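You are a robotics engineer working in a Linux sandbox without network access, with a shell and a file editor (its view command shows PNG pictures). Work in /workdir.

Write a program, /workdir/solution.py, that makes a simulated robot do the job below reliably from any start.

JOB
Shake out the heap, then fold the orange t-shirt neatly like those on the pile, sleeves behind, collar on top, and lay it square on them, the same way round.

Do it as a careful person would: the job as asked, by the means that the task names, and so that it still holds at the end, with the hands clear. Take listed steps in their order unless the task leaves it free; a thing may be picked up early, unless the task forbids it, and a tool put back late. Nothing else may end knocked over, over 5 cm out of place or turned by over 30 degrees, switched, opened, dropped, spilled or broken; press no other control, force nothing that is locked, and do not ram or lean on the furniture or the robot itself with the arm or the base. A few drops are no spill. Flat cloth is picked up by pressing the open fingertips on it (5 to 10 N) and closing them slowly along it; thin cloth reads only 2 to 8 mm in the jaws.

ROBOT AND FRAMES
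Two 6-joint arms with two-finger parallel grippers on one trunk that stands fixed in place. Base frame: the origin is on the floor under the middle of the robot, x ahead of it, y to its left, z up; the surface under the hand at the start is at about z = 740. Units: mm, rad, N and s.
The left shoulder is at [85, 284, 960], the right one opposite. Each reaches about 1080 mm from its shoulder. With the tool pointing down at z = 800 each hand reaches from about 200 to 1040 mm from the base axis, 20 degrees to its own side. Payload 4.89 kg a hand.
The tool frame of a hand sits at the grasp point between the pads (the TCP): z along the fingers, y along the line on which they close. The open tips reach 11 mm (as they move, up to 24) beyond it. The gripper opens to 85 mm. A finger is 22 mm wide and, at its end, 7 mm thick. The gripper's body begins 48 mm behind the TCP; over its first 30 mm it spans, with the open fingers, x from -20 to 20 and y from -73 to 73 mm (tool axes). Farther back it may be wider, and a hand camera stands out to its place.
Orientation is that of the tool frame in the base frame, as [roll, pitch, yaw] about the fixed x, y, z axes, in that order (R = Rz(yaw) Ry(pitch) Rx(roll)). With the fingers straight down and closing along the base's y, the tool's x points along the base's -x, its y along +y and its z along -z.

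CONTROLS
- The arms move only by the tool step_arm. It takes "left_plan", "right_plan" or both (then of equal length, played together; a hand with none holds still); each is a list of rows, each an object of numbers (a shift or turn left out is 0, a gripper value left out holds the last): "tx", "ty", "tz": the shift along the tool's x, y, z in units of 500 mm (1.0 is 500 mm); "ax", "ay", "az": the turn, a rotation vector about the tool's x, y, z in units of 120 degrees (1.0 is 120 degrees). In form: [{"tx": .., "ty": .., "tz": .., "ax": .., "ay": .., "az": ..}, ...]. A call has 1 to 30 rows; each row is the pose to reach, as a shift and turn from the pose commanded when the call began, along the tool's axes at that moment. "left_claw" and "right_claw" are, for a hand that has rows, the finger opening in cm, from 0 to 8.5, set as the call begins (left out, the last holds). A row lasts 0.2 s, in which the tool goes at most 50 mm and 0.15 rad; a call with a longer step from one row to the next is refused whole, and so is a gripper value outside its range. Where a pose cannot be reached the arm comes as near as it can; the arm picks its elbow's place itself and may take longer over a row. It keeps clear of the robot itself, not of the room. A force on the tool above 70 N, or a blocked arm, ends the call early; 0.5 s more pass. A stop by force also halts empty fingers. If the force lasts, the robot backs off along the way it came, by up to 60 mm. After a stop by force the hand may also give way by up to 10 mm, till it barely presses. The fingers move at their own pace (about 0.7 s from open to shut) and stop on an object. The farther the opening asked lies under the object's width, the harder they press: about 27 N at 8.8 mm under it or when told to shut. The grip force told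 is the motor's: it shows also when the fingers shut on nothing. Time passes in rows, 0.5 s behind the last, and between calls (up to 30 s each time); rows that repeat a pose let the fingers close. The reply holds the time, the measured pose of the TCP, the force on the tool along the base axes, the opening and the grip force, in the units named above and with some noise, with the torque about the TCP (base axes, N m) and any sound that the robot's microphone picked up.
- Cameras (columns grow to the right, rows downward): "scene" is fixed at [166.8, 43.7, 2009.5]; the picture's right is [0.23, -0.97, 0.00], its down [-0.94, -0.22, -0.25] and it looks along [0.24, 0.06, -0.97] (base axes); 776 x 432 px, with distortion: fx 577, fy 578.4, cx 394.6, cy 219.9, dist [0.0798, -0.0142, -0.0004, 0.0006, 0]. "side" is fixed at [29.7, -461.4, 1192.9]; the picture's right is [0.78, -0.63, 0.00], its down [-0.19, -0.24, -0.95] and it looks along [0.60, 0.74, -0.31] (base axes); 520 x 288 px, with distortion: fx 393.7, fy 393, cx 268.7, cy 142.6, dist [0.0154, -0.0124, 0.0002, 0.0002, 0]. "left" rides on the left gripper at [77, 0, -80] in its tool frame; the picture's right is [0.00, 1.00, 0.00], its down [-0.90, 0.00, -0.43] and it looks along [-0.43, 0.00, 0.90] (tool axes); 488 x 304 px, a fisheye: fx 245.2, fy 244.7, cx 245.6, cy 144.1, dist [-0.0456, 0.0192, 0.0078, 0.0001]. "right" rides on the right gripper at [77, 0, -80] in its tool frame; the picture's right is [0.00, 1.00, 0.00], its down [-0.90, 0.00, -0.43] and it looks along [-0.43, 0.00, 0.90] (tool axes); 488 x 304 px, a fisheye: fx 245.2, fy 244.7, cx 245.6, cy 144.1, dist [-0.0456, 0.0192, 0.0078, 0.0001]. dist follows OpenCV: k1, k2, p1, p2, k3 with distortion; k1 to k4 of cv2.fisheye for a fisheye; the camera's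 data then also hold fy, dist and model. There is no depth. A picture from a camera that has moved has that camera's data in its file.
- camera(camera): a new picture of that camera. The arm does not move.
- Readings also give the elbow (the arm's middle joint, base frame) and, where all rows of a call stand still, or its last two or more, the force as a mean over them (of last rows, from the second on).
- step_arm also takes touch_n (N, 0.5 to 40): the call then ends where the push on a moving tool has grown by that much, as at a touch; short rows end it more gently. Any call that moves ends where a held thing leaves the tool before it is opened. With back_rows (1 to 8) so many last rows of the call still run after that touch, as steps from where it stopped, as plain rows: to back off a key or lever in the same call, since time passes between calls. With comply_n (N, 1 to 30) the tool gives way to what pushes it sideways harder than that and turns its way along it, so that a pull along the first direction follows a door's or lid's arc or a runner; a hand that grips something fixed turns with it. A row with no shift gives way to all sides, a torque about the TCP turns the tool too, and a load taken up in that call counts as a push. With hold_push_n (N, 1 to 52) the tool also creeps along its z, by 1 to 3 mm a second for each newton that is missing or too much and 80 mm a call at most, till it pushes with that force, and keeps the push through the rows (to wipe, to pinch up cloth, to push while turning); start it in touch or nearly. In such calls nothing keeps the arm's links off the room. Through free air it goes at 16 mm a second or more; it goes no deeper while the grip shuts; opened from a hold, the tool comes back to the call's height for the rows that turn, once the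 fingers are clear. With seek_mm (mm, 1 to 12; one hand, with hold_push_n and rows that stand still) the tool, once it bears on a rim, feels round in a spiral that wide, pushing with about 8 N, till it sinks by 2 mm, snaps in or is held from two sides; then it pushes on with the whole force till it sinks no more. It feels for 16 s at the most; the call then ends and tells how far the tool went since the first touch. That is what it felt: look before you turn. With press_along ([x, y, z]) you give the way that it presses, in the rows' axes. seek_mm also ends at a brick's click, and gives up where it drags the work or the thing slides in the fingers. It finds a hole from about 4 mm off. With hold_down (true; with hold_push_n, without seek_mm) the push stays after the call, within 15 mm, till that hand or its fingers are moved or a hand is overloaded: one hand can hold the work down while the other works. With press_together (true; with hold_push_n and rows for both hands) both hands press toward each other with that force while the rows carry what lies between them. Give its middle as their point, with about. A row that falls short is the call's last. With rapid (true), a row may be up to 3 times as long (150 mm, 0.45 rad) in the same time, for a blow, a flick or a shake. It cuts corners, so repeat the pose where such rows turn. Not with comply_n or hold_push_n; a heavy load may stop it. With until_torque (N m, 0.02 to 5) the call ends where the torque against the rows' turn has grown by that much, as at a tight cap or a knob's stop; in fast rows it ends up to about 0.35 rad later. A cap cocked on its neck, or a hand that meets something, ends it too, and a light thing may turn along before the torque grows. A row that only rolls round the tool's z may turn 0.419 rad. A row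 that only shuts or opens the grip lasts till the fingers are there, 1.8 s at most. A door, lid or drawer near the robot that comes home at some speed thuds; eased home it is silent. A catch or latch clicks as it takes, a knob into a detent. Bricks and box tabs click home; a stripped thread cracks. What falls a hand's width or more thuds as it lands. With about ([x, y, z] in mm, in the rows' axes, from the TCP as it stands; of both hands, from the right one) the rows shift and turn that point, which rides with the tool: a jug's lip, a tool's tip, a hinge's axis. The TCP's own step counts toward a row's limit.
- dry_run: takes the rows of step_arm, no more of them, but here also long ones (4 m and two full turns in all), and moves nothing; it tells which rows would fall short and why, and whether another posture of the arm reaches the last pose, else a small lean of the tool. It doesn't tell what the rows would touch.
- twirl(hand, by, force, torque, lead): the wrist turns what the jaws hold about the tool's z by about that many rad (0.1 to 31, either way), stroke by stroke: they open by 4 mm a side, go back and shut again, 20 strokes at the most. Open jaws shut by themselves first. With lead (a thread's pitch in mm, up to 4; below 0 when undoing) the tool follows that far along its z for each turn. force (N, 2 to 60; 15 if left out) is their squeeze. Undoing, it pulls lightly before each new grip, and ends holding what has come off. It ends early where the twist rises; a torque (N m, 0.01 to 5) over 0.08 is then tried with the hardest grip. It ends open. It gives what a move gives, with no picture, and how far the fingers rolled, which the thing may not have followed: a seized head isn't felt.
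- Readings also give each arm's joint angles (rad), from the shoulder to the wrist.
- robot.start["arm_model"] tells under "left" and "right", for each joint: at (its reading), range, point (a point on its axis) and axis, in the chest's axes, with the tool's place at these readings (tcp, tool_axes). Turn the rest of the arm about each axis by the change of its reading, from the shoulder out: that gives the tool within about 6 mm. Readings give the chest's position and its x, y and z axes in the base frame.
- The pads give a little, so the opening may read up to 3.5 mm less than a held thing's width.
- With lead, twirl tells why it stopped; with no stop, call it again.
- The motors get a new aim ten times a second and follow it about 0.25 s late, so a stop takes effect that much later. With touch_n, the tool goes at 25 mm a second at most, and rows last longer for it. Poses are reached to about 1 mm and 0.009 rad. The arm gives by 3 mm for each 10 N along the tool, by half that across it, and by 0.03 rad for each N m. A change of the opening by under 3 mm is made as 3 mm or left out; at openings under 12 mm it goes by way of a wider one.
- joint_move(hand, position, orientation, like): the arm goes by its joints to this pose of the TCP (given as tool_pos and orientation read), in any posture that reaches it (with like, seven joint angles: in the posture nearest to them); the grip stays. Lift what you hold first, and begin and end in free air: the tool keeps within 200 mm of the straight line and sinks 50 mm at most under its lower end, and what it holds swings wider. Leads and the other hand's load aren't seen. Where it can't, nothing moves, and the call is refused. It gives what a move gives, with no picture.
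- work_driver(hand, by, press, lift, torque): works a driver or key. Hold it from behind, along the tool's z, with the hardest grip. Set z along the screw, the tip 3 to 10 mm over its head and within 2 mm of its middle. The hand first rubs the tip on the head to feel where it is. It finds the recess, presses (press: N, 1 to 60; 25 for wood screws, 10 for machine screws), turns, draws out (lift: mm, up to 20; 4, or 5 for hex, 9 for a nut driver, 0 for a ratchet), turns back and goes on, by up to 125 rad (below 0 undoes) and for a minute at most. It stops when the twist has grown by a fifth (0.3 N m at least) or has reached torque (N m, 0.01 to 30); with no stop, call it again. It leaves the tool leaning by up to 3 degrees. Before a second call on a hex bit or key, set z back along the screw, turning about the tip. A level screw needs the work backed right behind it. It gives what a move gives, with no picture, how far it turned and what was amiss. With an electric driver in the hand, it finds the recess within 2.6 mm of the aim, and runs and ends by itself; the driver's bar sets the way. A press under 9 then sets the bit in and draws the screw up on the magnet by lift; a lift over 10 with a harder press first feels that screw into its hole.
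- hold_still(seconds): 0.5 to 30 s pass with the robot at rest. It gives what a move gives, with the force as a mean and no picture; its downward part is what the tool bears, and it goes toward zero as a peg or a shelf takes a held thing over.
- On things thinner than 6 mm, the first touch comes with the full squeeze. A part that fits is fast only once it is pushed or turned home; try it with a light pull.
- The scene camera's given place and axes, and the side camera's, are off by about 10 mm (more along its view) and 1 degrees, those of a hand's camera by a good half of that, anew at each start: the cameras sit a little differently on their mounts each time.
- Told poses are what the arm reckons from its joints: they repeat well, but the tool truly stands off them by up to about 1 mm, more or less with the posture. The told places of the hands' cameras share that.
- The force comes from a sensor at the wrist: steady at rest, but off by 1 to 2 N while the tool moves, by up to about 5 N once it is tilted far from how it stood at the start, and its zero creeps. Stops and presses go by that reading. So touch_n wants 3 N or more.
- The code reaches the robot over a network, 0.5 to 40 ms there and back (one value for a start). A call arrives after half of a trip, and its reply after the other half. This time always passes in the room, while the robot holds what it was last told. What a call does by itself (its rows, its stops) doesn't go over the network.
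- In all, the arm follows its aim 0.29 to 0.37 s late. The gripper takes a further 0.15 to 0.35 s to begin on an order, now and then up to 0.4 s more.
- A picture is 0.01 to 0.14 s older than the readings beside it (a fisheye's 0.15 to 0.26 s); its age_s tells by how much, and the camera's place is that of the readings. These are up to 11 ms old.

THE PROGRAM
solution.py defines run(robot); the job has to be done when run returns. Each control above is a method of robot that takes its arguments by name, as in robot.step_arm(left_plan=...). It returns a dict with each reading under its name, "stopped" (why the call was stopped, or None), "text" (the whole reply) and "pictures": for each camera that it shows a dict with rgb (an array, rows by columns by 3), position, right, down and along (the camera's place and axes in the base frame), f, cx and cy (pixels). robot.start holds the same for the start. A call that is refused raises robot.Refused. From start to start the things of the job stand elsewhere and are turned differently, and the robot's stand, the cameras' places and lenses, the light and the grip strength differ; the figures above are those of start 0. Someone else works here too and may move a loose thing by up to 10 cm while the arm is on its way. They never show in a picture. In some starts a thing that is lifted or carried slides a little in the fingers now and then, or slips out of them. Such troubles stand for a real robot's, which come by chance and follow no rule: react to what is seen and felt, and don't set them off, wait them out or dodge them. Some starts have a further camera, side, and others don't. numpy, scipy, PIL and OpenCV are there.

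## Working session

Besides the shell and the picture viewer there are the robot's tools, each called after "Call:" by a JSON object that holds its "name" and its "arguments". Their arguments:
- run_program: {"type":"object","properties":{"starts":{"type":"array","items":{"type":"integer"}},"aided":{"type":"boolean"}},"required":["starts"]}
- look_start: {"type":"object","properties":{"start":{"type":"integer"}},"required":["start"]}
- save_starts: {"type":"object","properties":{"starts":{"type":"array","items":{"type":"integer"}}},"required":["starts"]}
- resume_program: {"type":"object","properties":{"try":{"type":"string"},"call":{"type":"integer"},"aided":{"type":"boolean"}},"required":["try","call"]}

Start 0 reads:
t: 0.0
left_tool_pos: [511.1, 368.6, 1106.7]
left_orientation: [-3.142, 0.0, 3.142]
left_ft_force: [0.0, 0.0, 0.0]
left_wrist_torque: [0.0, 0.0, 0.0]
left_grip_width: 85.3
left_finger_force: 0.1
left_joint angles: [-0.187, -0.134, 0.0, 1.787, 1.653, 1.571, -0.185]
left_elbow: [5.0, 402.8, 1381.2]
right_tool_pos: [551.4, -99.6, 1054.1]
right_orientation: [3.142, 0.0, 3.142]
right_ft_force: [0.0, 0.0, 0.0]
right_wrist_torque: [0.0, 0.0, 0.0]
right_grip_width: 85.3
right_finger_force: 0.1
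right_joint angles: [0.347, 0.208, 0.0, 1.569, 1.777, 1.571, 0.347]
right_elbow: [139.9, -384.1, 1376.0]
chest position: [-0.1, -0.0, 960.0]
chest axes: [[1.0, 0.0, 0.0], [0.0, 1.0, 0.0], [0.0, 0.0, 1.0]]
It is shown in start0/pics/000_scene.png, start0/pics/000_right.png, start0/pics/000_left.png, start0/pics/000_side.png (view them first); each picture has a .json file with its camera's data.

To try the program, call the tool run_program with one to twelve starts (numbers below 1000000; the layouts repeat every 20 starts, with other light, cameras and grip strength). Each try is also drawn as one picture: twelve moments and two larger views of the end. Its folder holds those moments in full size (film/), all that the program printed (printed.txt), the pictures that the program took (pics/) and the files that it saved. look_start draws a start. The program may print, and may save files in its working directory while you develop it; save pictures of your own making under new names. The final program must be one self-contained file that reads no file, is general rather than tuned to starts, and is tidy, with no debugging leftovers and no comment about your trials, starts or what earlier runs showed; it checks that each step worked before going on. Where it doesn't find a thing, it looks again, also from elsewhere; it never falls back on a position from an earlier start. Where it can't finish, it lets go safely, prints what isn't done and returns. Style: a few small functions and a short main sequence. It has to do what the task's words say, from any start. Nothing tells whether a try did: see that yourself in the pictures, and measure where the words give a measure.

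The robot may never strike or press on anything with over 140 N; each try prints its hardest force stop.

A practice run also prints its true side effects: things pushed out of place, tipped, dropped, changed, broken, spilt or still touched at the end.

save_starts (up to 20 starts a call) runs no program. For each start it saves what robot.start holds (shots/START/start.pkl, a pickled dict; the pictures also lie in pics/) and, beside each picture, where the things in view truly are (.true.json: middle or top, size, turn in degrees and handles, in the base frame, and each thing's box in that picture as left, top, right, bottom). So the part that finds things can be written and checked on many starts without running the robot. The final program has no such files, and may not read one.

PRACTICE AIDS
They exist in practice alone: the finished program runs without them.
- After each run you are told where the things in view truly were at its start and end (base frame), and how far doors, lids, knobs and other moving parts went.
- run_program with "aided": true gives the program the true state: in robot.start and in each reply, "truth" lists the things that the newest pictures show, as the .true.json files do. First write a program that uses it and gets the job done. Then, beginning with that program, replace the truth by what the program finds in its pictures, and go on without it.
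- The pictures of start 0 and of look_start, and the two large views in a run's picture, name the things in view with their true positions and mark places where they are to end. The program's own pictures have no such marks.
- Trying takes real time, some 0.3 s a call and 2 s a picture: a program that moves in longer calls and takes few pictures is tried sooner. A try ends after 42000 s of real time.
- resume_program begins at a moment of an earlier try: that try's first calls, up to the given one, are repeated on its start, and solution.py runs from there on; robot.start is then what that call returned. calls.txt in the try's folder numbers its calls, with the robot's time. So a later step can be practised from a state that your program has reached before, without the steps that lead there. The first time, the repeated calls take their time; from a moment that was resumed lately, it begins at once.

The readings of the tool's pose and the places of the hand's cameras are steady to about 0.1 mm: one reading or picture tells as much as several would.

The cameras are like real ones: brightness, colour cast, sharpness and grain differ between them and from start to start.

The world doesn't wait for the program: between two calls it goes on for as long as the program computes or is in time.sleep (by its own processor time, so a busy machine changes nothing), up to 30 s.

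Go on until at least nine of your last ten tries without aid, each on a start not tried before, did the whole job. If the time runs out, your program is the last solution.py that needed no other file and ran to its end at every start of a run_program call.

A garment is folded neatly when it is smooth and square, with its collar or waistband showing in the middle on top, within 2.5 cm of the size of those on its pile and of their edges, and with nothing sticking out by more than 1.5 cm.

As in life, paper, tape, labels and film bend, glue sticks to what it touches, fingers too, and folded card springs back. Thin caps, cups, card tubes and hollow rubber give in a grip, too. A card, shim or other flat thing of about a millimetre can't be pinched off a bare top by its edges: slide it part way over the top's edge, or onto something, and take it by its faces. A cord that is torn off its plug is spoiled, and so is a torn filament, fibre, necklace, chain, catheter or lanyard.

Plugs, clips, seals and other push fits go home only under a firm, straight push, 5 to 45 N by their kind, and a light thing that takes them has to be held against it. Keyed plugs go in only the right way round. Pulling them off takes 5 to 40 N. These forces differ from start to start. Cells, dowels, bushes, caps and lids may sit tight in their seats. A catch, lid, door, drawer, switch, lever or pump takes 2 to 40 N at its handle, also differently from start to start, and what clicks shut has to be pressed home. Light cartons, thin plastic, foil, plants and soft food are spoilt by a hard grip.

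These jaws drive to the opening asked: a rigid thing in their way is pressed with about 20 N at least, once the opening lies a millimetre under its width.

```bash
cd /workdir; ls -laR . | head -50; cat start0/pics/*.json; nproc; free -g; python3 -c "import sys, numpy, scipy, cv2, PIL; print(sys.version, numpy.__version__, scipy.__version__, cv2.__version__)"; pip list 2>/dev/null
```

```text
.:
total 16
drwxr-xr-x  4 agent agent 4096 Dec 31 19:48 .
drwxr-xr-x 22 root  root  4096 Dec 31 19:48 ..
drwxr-xr-x  2 agent agent 4096 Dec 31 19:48 pics
drwxr-xr-x  3 agent agent 4096 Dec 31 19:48 start0

./pics:
total 8
drwxr-xr-x 2 agent agent 4096 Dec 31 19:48 .
drwxr-xr-x 4 agent agent 4096 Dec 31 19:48 ..

./start0:
total 12
drwxr-xr-x 3 agent agent 4096 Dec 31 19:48 .
drwxr-xr-x 4 agent agent 4096 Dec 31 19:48 ..
drwxr-xr-x 2 agent agent 4096 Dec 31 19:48 pics

./start0/pics:
total 1064
drwxr-xr-x 2 agent agent   4096 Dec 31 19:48 .
drwxr-xr-x 3 agent agent   4096 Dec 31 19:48 ..
-rw-r--r-- 1 agent agent    270 Jan  1  1970 000_left.json
-rw-r--r-- 1 agent agent 186851 Jan  1  1970 000_left.png
-rw-r--r-- 1 agent agent    271 Jan  1  1970 000_right.json
-rw-r--r-- 1 agent agent 223428 Jan  1  1970 000_right.png
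-rw-r--r-- 1 agent agent    273 Jan  1  1970 000_scene.json
-rw-r--r-- 1 agent agent 471223 Jan  1  1970 000_scene.png
-rw-r--r-- 1 agent agent    274 Jan  1  1970 000_side.json
-rw-r--r-- 1 agent agent 175331 Jan  1  1970 000_side.png
{"position": [433.1, 368.5, 1186.1], "right": [0.0002, 1.0, -0.0009], "down": [0.9025, 0.0003, 0.4306], "along": [0.4306, -0.0009, -0.9025], "f": 245.2, "cx": 245.6, "cy": 144.1, "fy": 244.7, "dist": [-0.0456, 0.0192, 0.0078, 0.0001], "model": "fisheye", "age_s": 0.228}{"position": [473.9, -100.3, 1134.3], "right": [0.0001, 1.0, -0.0005], "down": [0.9025, 0.0002, 0.4308], "along": [0.4308, -0.0004, -0.9025], "f": 245.2, "cx": 245.6, "cy": 144.1, "fy": 244.7, "dist": [-0.0456, 0.0192, 0.0078, 0.0001], "model": "fisheye", "age_s": 0.196}{"position": [166.8, 43.7, 2009.5], "right": [0.2315, -0.9728, 0.0], "down": [-0.9416, -0.2241, -0.2512], "along": [0.2444, 0.0582, -0.9679], "f": 577.0, "cx": 394.6, "cy": 219.9, "fy": 578.4, "dist": [0.0798, -0.0142, -0.0004, 0.0006, 0], "model": "radial", "age_s": 0.08}{"position": [29.7, -461.4, 1192.9], "right": [0.7765, -0.6301, 0.0], "down": [-0.1945, -0.2397, -0.9512], "along": [0.5993, 0.7386, -0.3086], "f": 393.7, "cx": 268.7, "cy": 142.6, "fy": 393.0, "dist": [0.0154, -0.0124, 0.0002, 0.0002, 0], "model": "radial", "age_s": 0.077}2
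               total        used        free      shared  buff/cache   available
Mem:               3           0           3           0           0           3
Swap:              0           0           0
3.13.15 (main, Aug  5 2026, 12:25:43) [GCC 15.3.0] 2.3.5 1.16.1 4.12.0
```

View /workdir/start0/pics/000_scene.png

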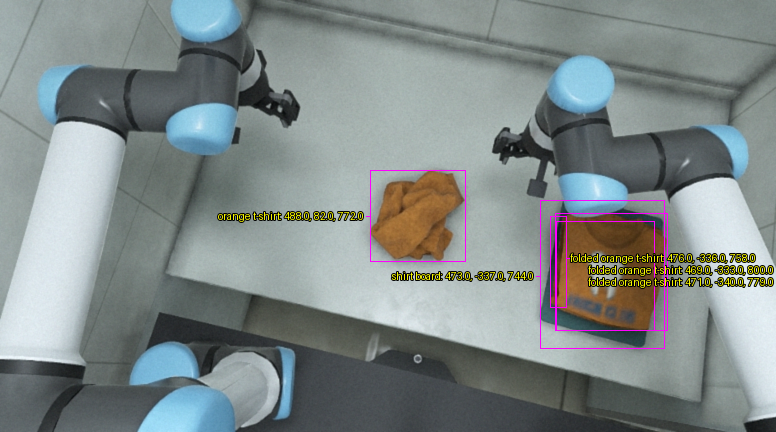

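View /workdir/start0/pics/000_right.png

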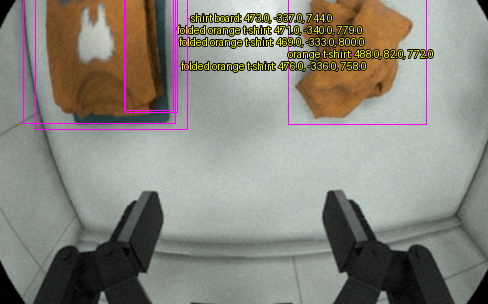

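View /workdir/start0/pics/000_left.png

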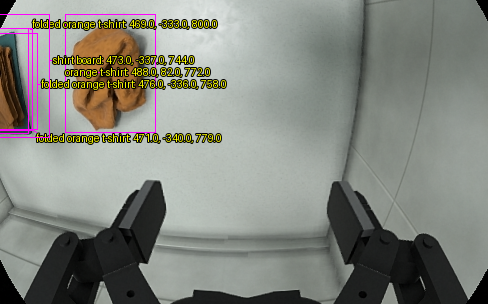

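View /workdir/start0/pics/000_side.png

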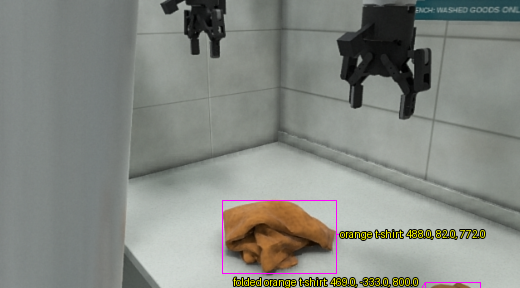

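Call:
{"name": "save_starts", "arguments": {"starts": [0,1,2,3,4,5,6,7,8,9,10,11,12,13,14,15,16,17,18,19]}}

```text
shots/0: start.pkl, pics/000_scene.true.json, pics/000_right.true.json, pics/000_left.true.json, pics/000_side.true.json
shots/1: start.pkl, pics/000_scene.true.json, pics/000_right.true.json, pics/000_left.true.json, pics/000_side.true.json
shots/2: start.pkl, pics/000_scene.true.json, pics/000_right.true.json, pics/000_left.true.json, pics/000_side.true.json
shots/3: start.pkl, pics/000_scene.true.json, pics/000_right.true.json, pics/000_left.true.json, pics/000_side.true.json
shots/4: start.pkl, pics/000_scene.true.json, pics/000_right.true.json, pics/000_left.true.json, pics/000_side.true.json
shots/5: start.pkl, pics/000_scene.true.json, pics/000_right.true.json, pics/000_left.true.json, pics/000_side.true.json
shots/6: start.pkl, pics/000_scene.true.json, pics/000_right.true.json, pics/000_left.true.json, pics/000_side.true.json
shots/7: start.pkl, pics/000_scene.true.json, pics/000_right.true.json, pics/000_left.true.json, pics/000_side.true.json
shots/8: start.pkl, pics/000_scene.true.json, pics/000_right.true.json, pics/000_left.true.json, pics/000_side.true.json
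shots/9: start.pkl, pics/000_scene.true.json, pics/000_right.true.json, pics/000_left.true.json, pics/000_side.true.json
shots/10: start.pkl, pics/000_scene.true.json, pics/000_right.true.json, pics/000_left.true.json, pics/000_side.true.json
shots/11: start.pkl, pics/000_scene.true.json, pics/000_right.true.json, pics/000_left.true.json, pics/000_side.true.json
shots/12: start.pkl, pics/000_scene.true.json, pics/000_right.true.json, pics/000_left.true.json, pics/000_side.true.json
shots/13: start.pkl, pics/000_scene.true.json, pics/000_right.true.json, pics/000_left.true.json, pics/000_side.true.json
shots/14: start.pkl, pics/000_scene.true.json, pics/000_right.true.json, pics/000_left.true.json, pics/000_side.true.json
shots/15: start.pkl, pics/000_scene.true.json, pics/000_right.true.json, pics/000_left.true.json, pics/000_side.true.json
shots/16: start.pkl, pics/000_scene.true.json, pics/000_right.true.json, pics/000_left.true.json, pics/000_side.true.json
shots/17: start.pkl, pics/000_scene.true.json, pics/000_right.true.json, pics/000_left.true.json, pics/000_side.true.json
shots/18: start.pkl, pics/000_scene.true.json, pics/000_right.true.json, pics/000_left.true.json, pics/000_side.true.json
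shots/19: start.pkl, pics/000_scene.true.json, pics/000_right.true.json, pics/000_left.true.json, pics/000_side.true.json
```

```bash
cd /workdir; ls shots/0 shots/0/pics; cat shots/0/pics/000_scene.true.json; python3 -c "
import pickle, numpy as np
s=pickle.load(open('shots/0/start.pkl','rb'))
for k,v in s.items():
    if k=='pictures':
        for c,p in v.items(): print(c,{a:(b if a!='rgb' else b.shape) for a,b in p.items()})
    else: print(k,v)
"
python3 -c "
import pickle, numpy as np, cv2, json
ims=[]
for i in range(20):
    s=pickle.load(open(f'shots/{i}/start.pkl','rb'))
    p=s['pictures']['scene']
    print(i,{c:q['rgb'].shape for c,q in s['pictures'].items()},p['position'],p['along'],p['f'])
    for t in json.load(open(f'shots/{i}/pics/000_scene.true.json')): print('   ',t)
"
```

```text
shots/0:
pics
start.pkl

shots/0/pics:
000_left.json
000_left.png
000_left.true.json
000_right.json
000_right.png
000_right.true.json
000_scene.json
000_scene.png
000_scene.true.json
000_side.json
000_side.png
000_side.true.json
{"time_s": 0.0, "things": [{"name": "orange t-shirt", "centre": [488.0, 82.0, 772.0], "corners": [[415.0, 5.0, 749.0], [616.0, 25.0, 744.0], [560.0, 161.0, 748.0], [422.0, 169.0, 797.0]], "top_z": 834.0, "own_corners": [[424.0, 73.0, 741.0], [499.0, 83.0, 741.0], [592.0, 22.0, 741.0], [459.0, 3.0, 741.0]], "lies_open": 0.18, "neck": [565.0, -9.0, 743.0], "box": [370, 170, 465, 261]}, {"name": "folded orange t-shirt", "centre": [469.0, -333.0, 800.0], "size": [215.0, 244.0, 21.0], "yaw": -92.0, "tilt": 0, "foot_top_z": [789.0, 810.0], "box": [555, 213, 667, 330]}, {"name": "folded orange t-shirt", "centre": [471.0, -340.0, 779.0], "size": [215.0, 244.0, 21.0], "yaw": -90.0, "tilt": 0, "foot_top_z": [767.0, 791.0], "box": [556, 221, 654, 330]}, {"name":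 "folded orange t-shirt", "centre": [476.0, -336.0, 758.0], "size": [215.0, 244.0, 21.0], "yaw": -93.0, "tilt": 0, "foot_top_z": [746.0, 770.0], "box": [550, 216, 566, 307]}, {"name": "shirt board", "centre": [473.0, -337.0, 744.0], "size": [220.0, 290.0, 8.0], "yaw": -92.0, "tilt": 0, "foot_top_z": [740.0, 748.0], "box": [540, 200, 664, 348]}]}stopped None
text t: 0.0
left_tool_pos: [511.1, 368.6, 1106.7]
left_orientation: [-3.142, 0.0, 3.142]
left_ft_force: [0.0, 0.0, 0.0]
left_wrist_torque: [0.0, 0.0, 0.0]
left_grip_width: 85.3
left_finger_force: 0.1
left_joint angles: [-0.187, -0.134, 0.0, 1.787, 1.653, 1.571, -0.185]
left_elbow: [5.0, 402.8, 1381.2]
right_tool_pos: [551.4, -99.6, 1054.1]
right_orientation: [3.142, 0.0, 3.142]
right_ft_force: [0.0, 0.0, 0.0]
right_wrist_torque: [0.0, 0.0, 0.0]
right_grip_width: 85.3
right_finger_force: 0.1
right_joint angles: [0.347, 0.208, 0.0, 1.569, 1.777, 1.571, 0.347]
right_elbow: [139.9, -384.1, 1376.0]
chest position: [-0.1, -0.0, 960.0]
chest axes: [[1.0, 0.0, 0.0], [0.0, 1.0, 0.0], [0.0, 0.0, 1.0]]
t 0.0
left_tool_pos [511.1, 368.6, 1106.7]
left_orientation [-3.142, 0.0, 3.142]
left_ft_force [0.0, 0.0, 0.0]
left_wrist_torque [0.0, 0.0, 0.0]
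left_grip_width 85.3
left_finger_force 0.1
left_joint angles [-0.187, -0.134, 0.0, 1.787, 1.653, 1.571, -0.185]
left_elbow [5.0, 402.8, 1381.2]
right_tool_pos [551.4, -99.6, 1054.1]
right_orientation [3.142, 0.0, 3.142]
right_ft_force [0.0, 0.0, 0.0]
right_wrist_torque [0.0, 0.0, 0.0]
right_grip_width 85.3
right_finger_force 0.1
right_joint angles [0.347, 0.208, 0.0, 1.569, 1.777, 1.571, 0.347]
right_elbow [139.9, -384.1, 1376.0]
chest position [-0.1, -0.0, 960.0]
chest axes [[1.0, 0.0, 0.0], [0.0, 1.0, 0.0], [0.0, 0.0, 1.0]]
scene {'position': array([ 166.8,   43.7, 2009.5]), 'right': array([ 0.2315, -0.9728,  0.    ]), 'down': array([-0.9416, -0.2241, -0.2512]), 'along': array([ 0.2444,  0.0582, -0.9679]), 'f': 577.0, 'cx': 394.6, 'cy': 219.9, 'fy': 578.4, 'dist': array([ 0.0798, -0.0142, -0.0004,  0.0006,  0.    ]), 'model': 'radial', 'age_s': 0.08, 'rgb': (432, 776, 3)}
right {'position': array([ 473.9, -100.3, 1134.3]), 'right': array([ 1.e-04,  1.e+00, -5.e-04]), 'down': array([9.025e-01, 2.000e-04, 4.308e-01]), 'along': array([ 4.308e-01, -4.000e-04, -9.025e-01]), 'f': 245.2, 'cx': 245.6, 'cy': 144.1, 'fy': 244.7, 'dist': array([-0.0456,  0.0192,  0.0078,  0.0001]), 'model': 'fisheye', 'age_s': 0.196, 'rgb': (304, 488, 3)}
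left {'position': array([ 433.1,  368.5, 1186.1]), 'right': array([ 2.e-04,  1.e+00, -9.e-04]), 'down': array([9.025e-01, 3.000e-04, 4.306e-01]), 'along': array([ 4.306e-01, -9.000e-04, -9.025e-01]), 'f': 245.2, 'cx': 245.6, 'cy': 144.1, 'fy': 244.7, 'dist': array([-0.0456,  0.0192,  0.0078,  0.0001]), 'model': 'fisheye', 'age_s': 0.228, 'rgb': (304, 488, 3)}
side {'position': array([  29.7, -461.4, 1192.9]), 'right': array([ 0.7765, -0.6301,  0.    ]), 'down': array([-0.1945, -0.2397, -0.9512]), 'along': array([ 0.5993,  0.7386, -0.3086]), 'f': 393.7, 'cx': 268.7, 'cy': 142.6, 'fy': 393.0, 'dist': array([ 0.0154, -0.0124,  0.0002,  0.0002,  0.    ]), 'model': 'radial', 'age_s': 0.077, 'rgb': (288, 520, 3)}
arm_model {'left': {'at': [-0.18588, -0.13404, 0.0, 1.78739, 1.65318, 1.5708, -0.1857], 'range': [[-2.96706, 2.96706], [-1.65806, 1.95477], [0.0, 0.0], [0.03491, 2.86234], [-1.15192, 4.76475], [-2.96706, 2.96706], [-3.05433, 3.05433]], 'point': [[60.0, 420.0, 0.0], [85.5, 284.4, 0.0], [85.5, 284.4, 0.0], [5.4, 402.6, 421.2], [389.4, 474.8, 388.9], [412.9, 350.0, 388.9], [511.1, 368.5, 288.9]], 'axis': [[0.0, 0.0, -1.0], [-0.1849, 0.9828, 0.0], [0.0, 0.0, 0.0], [-0.1849, 0.9828, 0.0], [0.1849, -0.9828, 0.0], [0.9828, 0.1849, -0.0001], [0.0001, 0.0, 1.0]], 'slides': [False, False, False, False, False, False, False], 'tcp': [511.1, 368.5, 146.8], 'tool_axes': [[-1.0, -0.0003, 0.0001], [-0.0003, 1.0, 0.0], [-0.0001, 0.0, -1.0]]}, 'right': {'at': [0.34715, 0.207, 0.0, 1.56888, 1.77622, 1.57027, 0.34662], 'range': [[-2.96706, 2.96706], [-1.65806, 1.95477], [0.0, 0.0], [0.03491, 2.86234], [-1.15192, 4.76475], [-2.96706, 2.96706], [-3.05433, 3.05433]], 'point': [[60.0, -420.0, 0.0], [13.1, -290.2, 0.0], [13.1, -290.2, 0.0], [139.8, -383.7, 415.9], [500.6, -253.1, 336.1], [457.4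, -133.7, 336.1], [551.5, -99.6, 236.1]], 'axis': [[0.0, 0.0, 1.0], [-0.3402, 0.9403, 0.0], [0.0, 0.0, 0.0], [-0.3402, 0.9403, 0.0], [0.3402, -0.9403, 0.0], [-0.9403, -0.3402, -0.0004], [0.0002, 0.0006, -1.0]], 'slides': [False, False, False, False, False, False, False], 'tcp': [551.5, -99.5, 94.1], 'tool_axes': [[-1.0, -0.0005, -0.0002], [-0.0005, 1.0, 0.0006], [0.0002, 0.0006, -1.0]]}}
0 {'scene': (432, 776, 3), 'right': (304, 488, 3), 'left': (304, 488, 3), 'side': (288, 520, 3)} [ 166.8   43.7 2009.5] [ 0.2444  0.0582 -0.9679] 577.0
    time_s
    things
1 {'scene': (432, 776, 3), 'right': (304, 488, 3), 'left': (304, 488, 3), 'side': (288, 520, 3)} [-6.0000e-01 -4.9610e+02  1.3918e+03] [ 0.7121  0.4522 -0.537 ] 577.0
    time_s
    things
2 {'scene': (432, 776, 3), 'right': (304, 488, 3), 'left': (304, 488, 3), 'side': (288, 520, 3)} [ 340.4 -382.2 1547.8] [ 0.0927  0.6926 -0.7153] 577.0
    time_s
    things
3 {'scene': (432, 776, 3), 'right': (304, 488, 3), 'left': (304, 488, 3), 'side': (288, 520, 3)} [ 107.7 -527.2 1866.8] [ 0.4189  0.5412 -0.7291] 577.0
    time_s
    things
4 {'scene': (432, 776, 3), 'right': (304, 488, 3), 'left': (304, 488, 3), 'side': (288, 520, 3)} [ 173.1  161.5 1679.8] [ 0.4064 -0.0826 -0.9099] 561.0
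    time_s
    things
5 {'scene': (432, 776, 3), 'right': (304, 488, 3), 'left': (304, 488, 3), 'side': (288, 520, 3)} [ 225.9 -372.4 1512.2] [ 0.3698  0.6443 -0.6694] 577.0
    time_s
    things
6 {'scene': (432, 776, 3), 'right': (304, 488, 3), 'left': (304, 488, 3), 'side': (288, 520, 3)} [ 730.6  394.4 1564.5] [-0.3595 -0.4956 -0.7907] 577.0
    time_s
    things
7 {'scene': (432, 776, 3), 'right': (304, 488, 3), 'left': (304, 488, 3), 'side': (288, 520, 3)} [ 296.9   97.8 1723. ] [ 0.2215 -0.0044 -0.9752] 564.2
    time_s
    things
8 {'scene': (432, 776, 3), 'right': (304, 488, 3), 'left': (304, 488, 3), 'side': (288, 520, 3)} [ 252.6  -62.7 1652.5] [ 0.3541  0.1608 -0.9213] 476.3
    time_s
    things
9 {'scene': (432, 776, 3), 'right': (304, 488, 3), 'left': (304, 488, 3), 'side': (288, 520, 3)} [ 177.8 -206.  1565.4] [ 0.4598  0.4343 -0.7746] 549.0
    time_s
    things
10 {'scene': (432, 776, 3), 'right': (304, 488, 3), 'left': (304, 488, 3), 'side': (288, 520, 3)} [ 175.6  395.4 1532.5] [ 0.4409 -0.5262 -0.7271] 577.0
    time_s
    things
11 {'scene': (432, 776, 3), 'right': (304, 488, 3), 'left': (304, 488, 3), 'side': (288, 520, 3)} [  41.5 -507.4 1340.3] [ 0.6964  0.55   -0.4609] 577.0
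    time_s
    things
12 {'scene': (432, 776, 3), 'right': (304, 488, 3), 'left': (304, 488, 3), 'side': (288, 520, 3)} [ 120.1  149.3 1645.3] [ 0.4197 -0.013  -0.9076] 577.0
    time_s
    things
13 {'scene': (432, 776, 3), 'right': (304, 488, 3), 'left': (304, 488, 3), 'side': (288, 520, 3)} [ 736.6 -316.1 1444.7] [-0.4566  0.5858 -0.6696] 577.0
    time_s
    things
14 {'scene': (432, 776, 3), 'right': (304, 488, 3), 'left': (304, 488, 3), 'side': (288, 520, 3)} [ 342.1 -425.7 1377.5] [ 0.2221  0.67   -0.7083] 577.0
    time_s
    things
15 {'scene': (432, 776, 3), 'right': (304, 488, 3), 'left': (304, 488, 3), 'side': (288, 520, 3)} [ 323.5   92.6 1706.6] [ 0.1643 -0.0574 -0.9847] 577.0
    time_s
    things
16 {'scene': (432, 776, 3), 'right': (304, 488, 3), 'left': (304, 488, 3), 'side': (288, 520, 3)} [ 344.2  -44.3 1669.9] [ 0.2677  0.1704 -0.9483] 455.7
    time_s
    things
17 {'scene': (432, 776, 3), 'right': (304, 488, 3), 'left': (304, 488, 3), 'side': (288, 520, 3)} [ 286.5 -375.7 1505.3] [ 0.159   0.7031 -0.6931] 577.0
    time_s
    things
18 {'scene': (432, 776, 3), 'right': (304, 488, 3), 'left': (304, 488, 3), 'side': (288, 520, 3)} [ 327.5 -325.1 1562.8] [ 0.1205  0.6654 -0.7367] 577.0
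    time_s
    things
19 {'scene': (432, 776, 3), 'right': (304, 488, 3), 'left': (304, 488, 3), 'side': (288, 520, 3)} [ 699.1 -370.8 1446.6] [-0.27    0.5696 -0.7763] 577.0
    time_s
    things
```

```bash
cd /workdir; mkdir -p view; python3 -c "
import pickle, numpy as np, cv2, json
ims=[]
for i in range(20):
    s=pickle.load(open(f'shots/{i}/start.pkl','rb'))
    im=s['pictures']['scene']['rgb'][:,:,::-1].copy()
    cv2.putText(im,str(i),(10,30),0,1,(0,0,255),2)
    ims.append(im)
    print(i, s['left_tool_pos'], s['right_tool_pos'], s['chest position'])
    seen=set()
    for c in ['scene','left','right','side']:
      for t in json.load(open(f'shots/{i}/pics/000_{c}.true.json'))['things']:
        k=(t['name'],tuple(t['centre']))
        if k in seen: continue
        seen.add(k)
        print('   ',t['name'],t['centre'],t.get('size',''),t.get('yaw',''),t.get('top_z',''))
for k in range(0,20,6):
    g=ims[k:k+6]
    while len(g)<6: g.append(np.zeros_like(ims[0]))
    cv2.imwrite(f'view/sc{k}.png',np.vstack([np.hstack(g[j:j+2]) for j in (0,2,4)]))
"
```

```text
0 [511.1, 368.6, 1106.7] [551.4, -99.6, 1054.1] [-0.1, -0.0, 960.0]
    orange t-shirt [488.0, 82.0, 772.0]   834.0
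    folded orange t-shirt [469.0, -333.0, 800.0] [215.0, 244.0, 21.0] -92.0 
    folded orange t-shirt [471.0, -340.0, 779.0] [215.0, 244.0, 21.0] -90.0 
    folded orange t-shirt [476.0, -336.0, 758.0] [215.0, 244.0, 21.0] -93.0 
    shirt board [473.0, -337.0, 744.0] [220.0, 290.0, 8.0] -92.0 
1 [600.4, 385.9, 1035.1] [654.1, -268.7, 1090.4] [0.1, -0.1, 960.1]
    orange t-shirt [506.0, 56.0, 772.0]   834.0
    folded orange t-shirt [439.0, -333.0, 800.0] [215.0, 244.0, 21.0] -93.0 
    folded orange t-shirt [441.0, -341.0, 779.0] [215.0, 244.0, 21.0] -91.0 
    folded orange t-shirt [447.0, -337.0, 758.0] [215.0, 244.0, 21.0] -94.0 
    shirt board [444.0, -337.0, 744.0] [220.0, 290.0, 8.0] -93.0 
2 [595.9, 388.6, 1022.5] [608.6, -180.9, 1048.5] [-0.1, 0.1, 960.0]
    orange t-shirt [523.0, 84.0, 772.0]   834.0
    folded orange t-shirt [437.0, -335.0, 800.0] [215.0, 244.0, 21.0] -88.0 
    folded orange t-shirt [443.0, -339.0, 779.0] [215.0, 244.0, 21.0] -87.0 
    folded orange t-shirt [446.0, -334.0, 758.0] [215.0, 244.0, 21.0] -90.0 
    shirt board [441.0, -337.0, 744.0] [220.0, 290.0, 8.0] -88.0 
3 [621.3, 381.3, 1092.5] [685.6, -211.9, 1015.7] [0.2, -0.1, 960.0]
    orange t-shirt [491.0, 87.0, 772.0]   834.0
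    folded orange t-shirt [456.0, -334.0, 800.0] [215.0, 244.0, 21.0] -85.0 
    folded orange t-shirt [462.0, -336.0, 779.0] [215.0, 244.0, 21.0] -84.0 
    folded orange t-shirt [468.0, -332.0, 758.0] [215.0, 244.0, 21.0] -87.0 
    shirt board [461.0, -337.0, 744.0] [220.0, 290.0, 8.0] -86.0 
4 [517.2, 326.3, 1043.1] [677.3, -228.6, 1013.3] [-0.1, -0.0, 960.0]
    orange t-shirt [487.0, 80.0, 772.0]   834.0
    folded orange t-shirt [458.0, -334.0, 800.0] [215.0, 244.0, 21.0] -91.0 
    folded orange t-shirt [462.0, -340.0, 779.0] [215.0, 244.0, 21.0] -89.0 
    folded orange t-shirt [466.0, -336.0, 758.0] [215.0, 244.0, 21.0] -92.0 
    shirt board [462.0, -337.0, 744.0] [220.0, 290.0, 8.0] -91.0 
5 [607.7, 433.5, 1017.7] [535.8, -164.5, 1069.5] [-0.1, -0.1, 960.0]
    orange t-shirt [507.0, 68.0, 770.0]   828.0
    folded orange t-shirt [438.0, -334.0, 800.0] [215.0, 244.0, 21.0] -89.0 
    folded orange t-shirt [444.0, -339.0, 779.0] [215.0, 244.0, 21.0] -88.0 
    folded orange t-shirt [446.0, -335.0, 758.0] [215.0, 244.0, 21.0] -90.0 
    shirt board [443.0, -337.0, 744.0] [220.0, 290.0, 8.0] -89.0 
6 [509.7, 376.3, 1012.4] [528.9, -186.4, 1056.2] [-0.1, 0.1, 960.0]
    orange t-shirt [500.0, 77.0, 770.0]   828.0
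    folded orange t-shirt [440.0, -334.0, 800.0] [215.0, 244.0, 21.0] -87.0 
    folded orange t-shirt [447.0, -337.0, 779.0] [215.0, 244.0, 21.0] -86.0 
    folded orange t-shirt [451.0, -333.0, 758.0] [215.0, 244.0, 21.0] -89.0 
    shirt board [445.0, -336.0, 744.0] [220.0, 290.0, 8.0] -87.0 
7 [604.7, 404.7, 1073.1] [613.1, -156.5, 1015.9] [-0.0, -0.0, 960.0]
    orange t-shirt [495.0, 90.0, 772.0]   834.0
    folded orange t-shirt [472.0, -333.0, 800.0] [215.0, 244.0, 21.0] -97.0 
    folded orange t-shirt [473.0, -344.0, 779.0] [215.0, 244.0, 21.0] -96.0 
    folded orange t-shirt [479.0, -341.0, 758.0] [215.0, 244.0, 21.0] -98.0 
    shirt board [476.0, -337.0, 744.0] [220.0, 290.0, 8.0] -97.0 
8 [663.4, 319.7, 1072.0] [550.6, -102.9, 1064.4] [0.0, 0.0, 960.2]
    orange t-shirt [499.0, 74.0, 770.0]   828.0
    folded orange t-shirt [421.0, -333.0, 800.0] [215.0, 244.0, 21.0] -86.0 
    folded orange t-shirt [428.0, -335.0, 779.0] [215.0, 244.0, 21.0] -85.0 
    folded orange t-shirt [433.0, -331.0, 758.0] [215.0, 244.0, 21.0] -87.0 
    shirt board [426.0, -336.0, 744.0] [220.0, 290.0, 8.0] -86.0 
9 [560.9, 394.6, 1104.9] [556.3, -68.9, 1052.5] [-0.0, 0.1, 959.9]
    orange t-shirt [497.0, 92.0, 772.0]   834.0
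    folded orange t-shirt [530.0, -332.0, 800.0] [215.0, 244.0, 21.0] -86.0 
    folded orange t-shirt [537.0, -335.0, 779.0] [215.0, 244.0, 21.0] -85.0 
    folded orange t-shirt [542.0, -330.0, 758.0] [215.0, 244.0, 21.0] -88.0 
    shirt board [535.0, -335.0, 744.0] [220.0, 290.0, 8.0] -87.0 
10 [501.4, 251.1, 1104.7] [542.0, -143.0, 1088.1] [-0.0, 0.1, 960.0]
    orange t-shirt [508.0, 68.0, 770.0]   828.0
    folded orange t-shirt [520.0, -331.0, 800.0] [215.0, 244.0, 21.0] -98.0 
    folded orange t-shirt [522.0, -343.0, 779.0] [215.0, 244.0, 21.0] -97.0 
    folded orange t-shirt [528.0, -340.0, 758.0] [215.0, 244.0, 21.0] -99.0 
    shirt board [524.0, -335.0, 744.0] [220.0, 290.0, 8.0] -98.0 
11 [590.0, 428.3, 1109.7] [658.1, -230.3, 1056.1] [-0.2, -0.0, 959.9]
    orange t-shirt [508.0, 81.0, 770.0]   828.0
    folded orange t-shirt [451.0, -332.0, 800.0] [215.0, 244.0, 21.0] -90.0 
    folded orange t-shirt [456.0, -337.0, 779.0] [215.0, 244.0, 21.0] -89.0 
    folded orange t-shirt [459.0, -333.0, 758.0] [215.0, 244.0, 21.0] -91.0 
    shirt board [456.0, -335.0, 744.0] [220.0, 290.0, 8.0] -90.0 
12 [597.9, 405.4, 1041.2] [545.0, -130.9, 1041.5] [-0.1, 0.1, 960.0]
    orange t-shirt [500.0, 57.0, 772.0]   834.0
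    folded orange t-shirt [451.0, -332.0, 800.0] [215.0, 244.0, 21.0] -90.0 
    folded orange t-shirt [456.0, -337.0, 779.0] [215.0, 244.0, 21.0] -89.0 
    folded orange t-shirt [459.0, -333.0, 758.0] [215.0, 244.0, 21.0] -91.0 
    shirt board [456.0, -335.0, 744.0] [220.0, 290.0, 8.0] -90.0 
13 [449.5, 334.5, 1076.8] [550.4, -104.7, 1096.1] [-0.0, 0.1, 959.8]
    orange t-shirt [508.0, 82.0, 770.0]   828.0
    folded orange t-shirt [452.0, -332.0, 800.0] [215.0, 244.0, 21.0] -90.0 
    folded orange t-shirt [457.0, -337.0, 779.0] [215.0, 244.0, 21.0] -89.0 
    folded orange t-shirt [459.0, -333.0, 758.0] [215.0, 244.0, 21.0] -91.0 
    shirt board [456.0, -335.0, 744.0] [220.0, 290.0, 8.0] -90.0 
14 [437.3, 350.6, 1048.6] [554.2, -84.6, 1032.6] [0.0, 0.1, 960.1]
    orange t-shirt [515.0, 92.0, 772.0]   834.0
    folded orange t-shirt [448.0, -333.0, 800.0] [215.0, 244.0, 21.0] -89.0 
    folded orange t-shirt [454.0, -338.0, 779.0] [215.0, 244.0, 21.0] -88.0 
    folded orange t-shirt [456.0, -334.0, 758.0] [215.0, 244.0, 21.0] -91.0 
    shirt board [453.0, -336.0, 744.0] [220.0, 290.0, 8.0] -90.0 
15 [596.2, 376.1, 1006.9] [534.8, -168.8, 1078.5] [-0.0, -0.0, 960.1]
    orange t-shirt [490.0, 64.0, 772.0]   834.0
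    folded orange t-shirt [466.0, -333.0, 800.0] [215.0, 244.0, 21.0] -91.0 
    folded orange t-shirt [469.0, -339.0, 779.0] [215.0, 244.0, 21.0] -90.0 
    folded orange t-shirt [473.0, -335.0, 758.0] [215.0, 244.0, 21.0] -92.0 
    shirt board [470.0, -336.0, 744.0] [220.0, 290.0, 8.0] -91.0 
16 [618.4, 323.7, 1102.9] [553.7, -88.8, 1071.5] [0.0, -0.1, 960.1]
    orange t-shirt [512.0, 78.0, 770.0]   828.0
    folded orange t-shirt [451.0, -332.0, 800.0] [215.0, 244.0, 21.0] -90.0 
    folded orange t-shirt [456.0, -337.0, 779.0] [215.0, 244.0, 21.0] -89.0 
    folded orange t-shirt [459.0, -333.0, 758.0] [215.0, 244.0, 21.0] -91.0 
    shirt board [456.0, -335.0, 744.0] [220.0, 290.0, 8.0] -90.0 
17 [591.4, 401.3, 1009.0] [539.2, -152.9, 1014.3] [0.1, -0.0, 960.0]
    orange t-shirt [509.0, 69.0, 770.0]   828.0
    folded orange t-shirt [478.0, -333.0, 800.0] [215.0, 244.0, 21.0] -85.0 
    folded orange t-shirt [485.0, -334.0, 779.0] [215.0, 244.0, 21.0] -84.0 
    folded orange t-shirt [490.0, -330.0, 758.0] [215.0, 244.0, 21.0] -87.0 
    shirt board [483.0, -335.0, 744.0] [220.0, 290.0, 8.0] -86.0 
18 [682.2, 391.2, 1052.3] [548.4, -115.7, 1052.9] [0.1, -0.1, 960.0]
    orange t-shirt [490.0, 86.0, 772.0]   834.0
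    folded orange t-shirt [490.0, -333.0, 800.0] [215.0, 244.0, 21.0] -82.0 
    folded orange t-shirt [497.0, -333.0, 779.0] [215.0, 244.0, 21.0] -81.0 
    folded orange t-shirt [502.0, -327.0, 758.0] [215.0, 244.0, 21.0] -84.0 
    shirt board [495.0, -335.0, 744.0] [220.0, 290.0, 8.0] -82.0 
19 [615.7, 356.9, 1038.4] [621.8, -117.7, 1028.5] [-0.2, -0.1, 960.1]
    orange t-shirt [488.0, 82.0, 772.0]   834.0
    folded orange t-shirt [483.0, -334.0, 800.0] [215.0, 244.0, 21.0] -83.0 
    folded orange t-shirt [489.0, -335.0, 779.0] [215.0, 244.0, 21.0] -81.0 
    folded orange t-shirt [494.0, -329.0, 758.0] [215.0, 244.0, 21.0] -84.0 
    shirt board [488.0, -336.0, 744.0] [220.0, 290.0, 8.0] -83.0 
```

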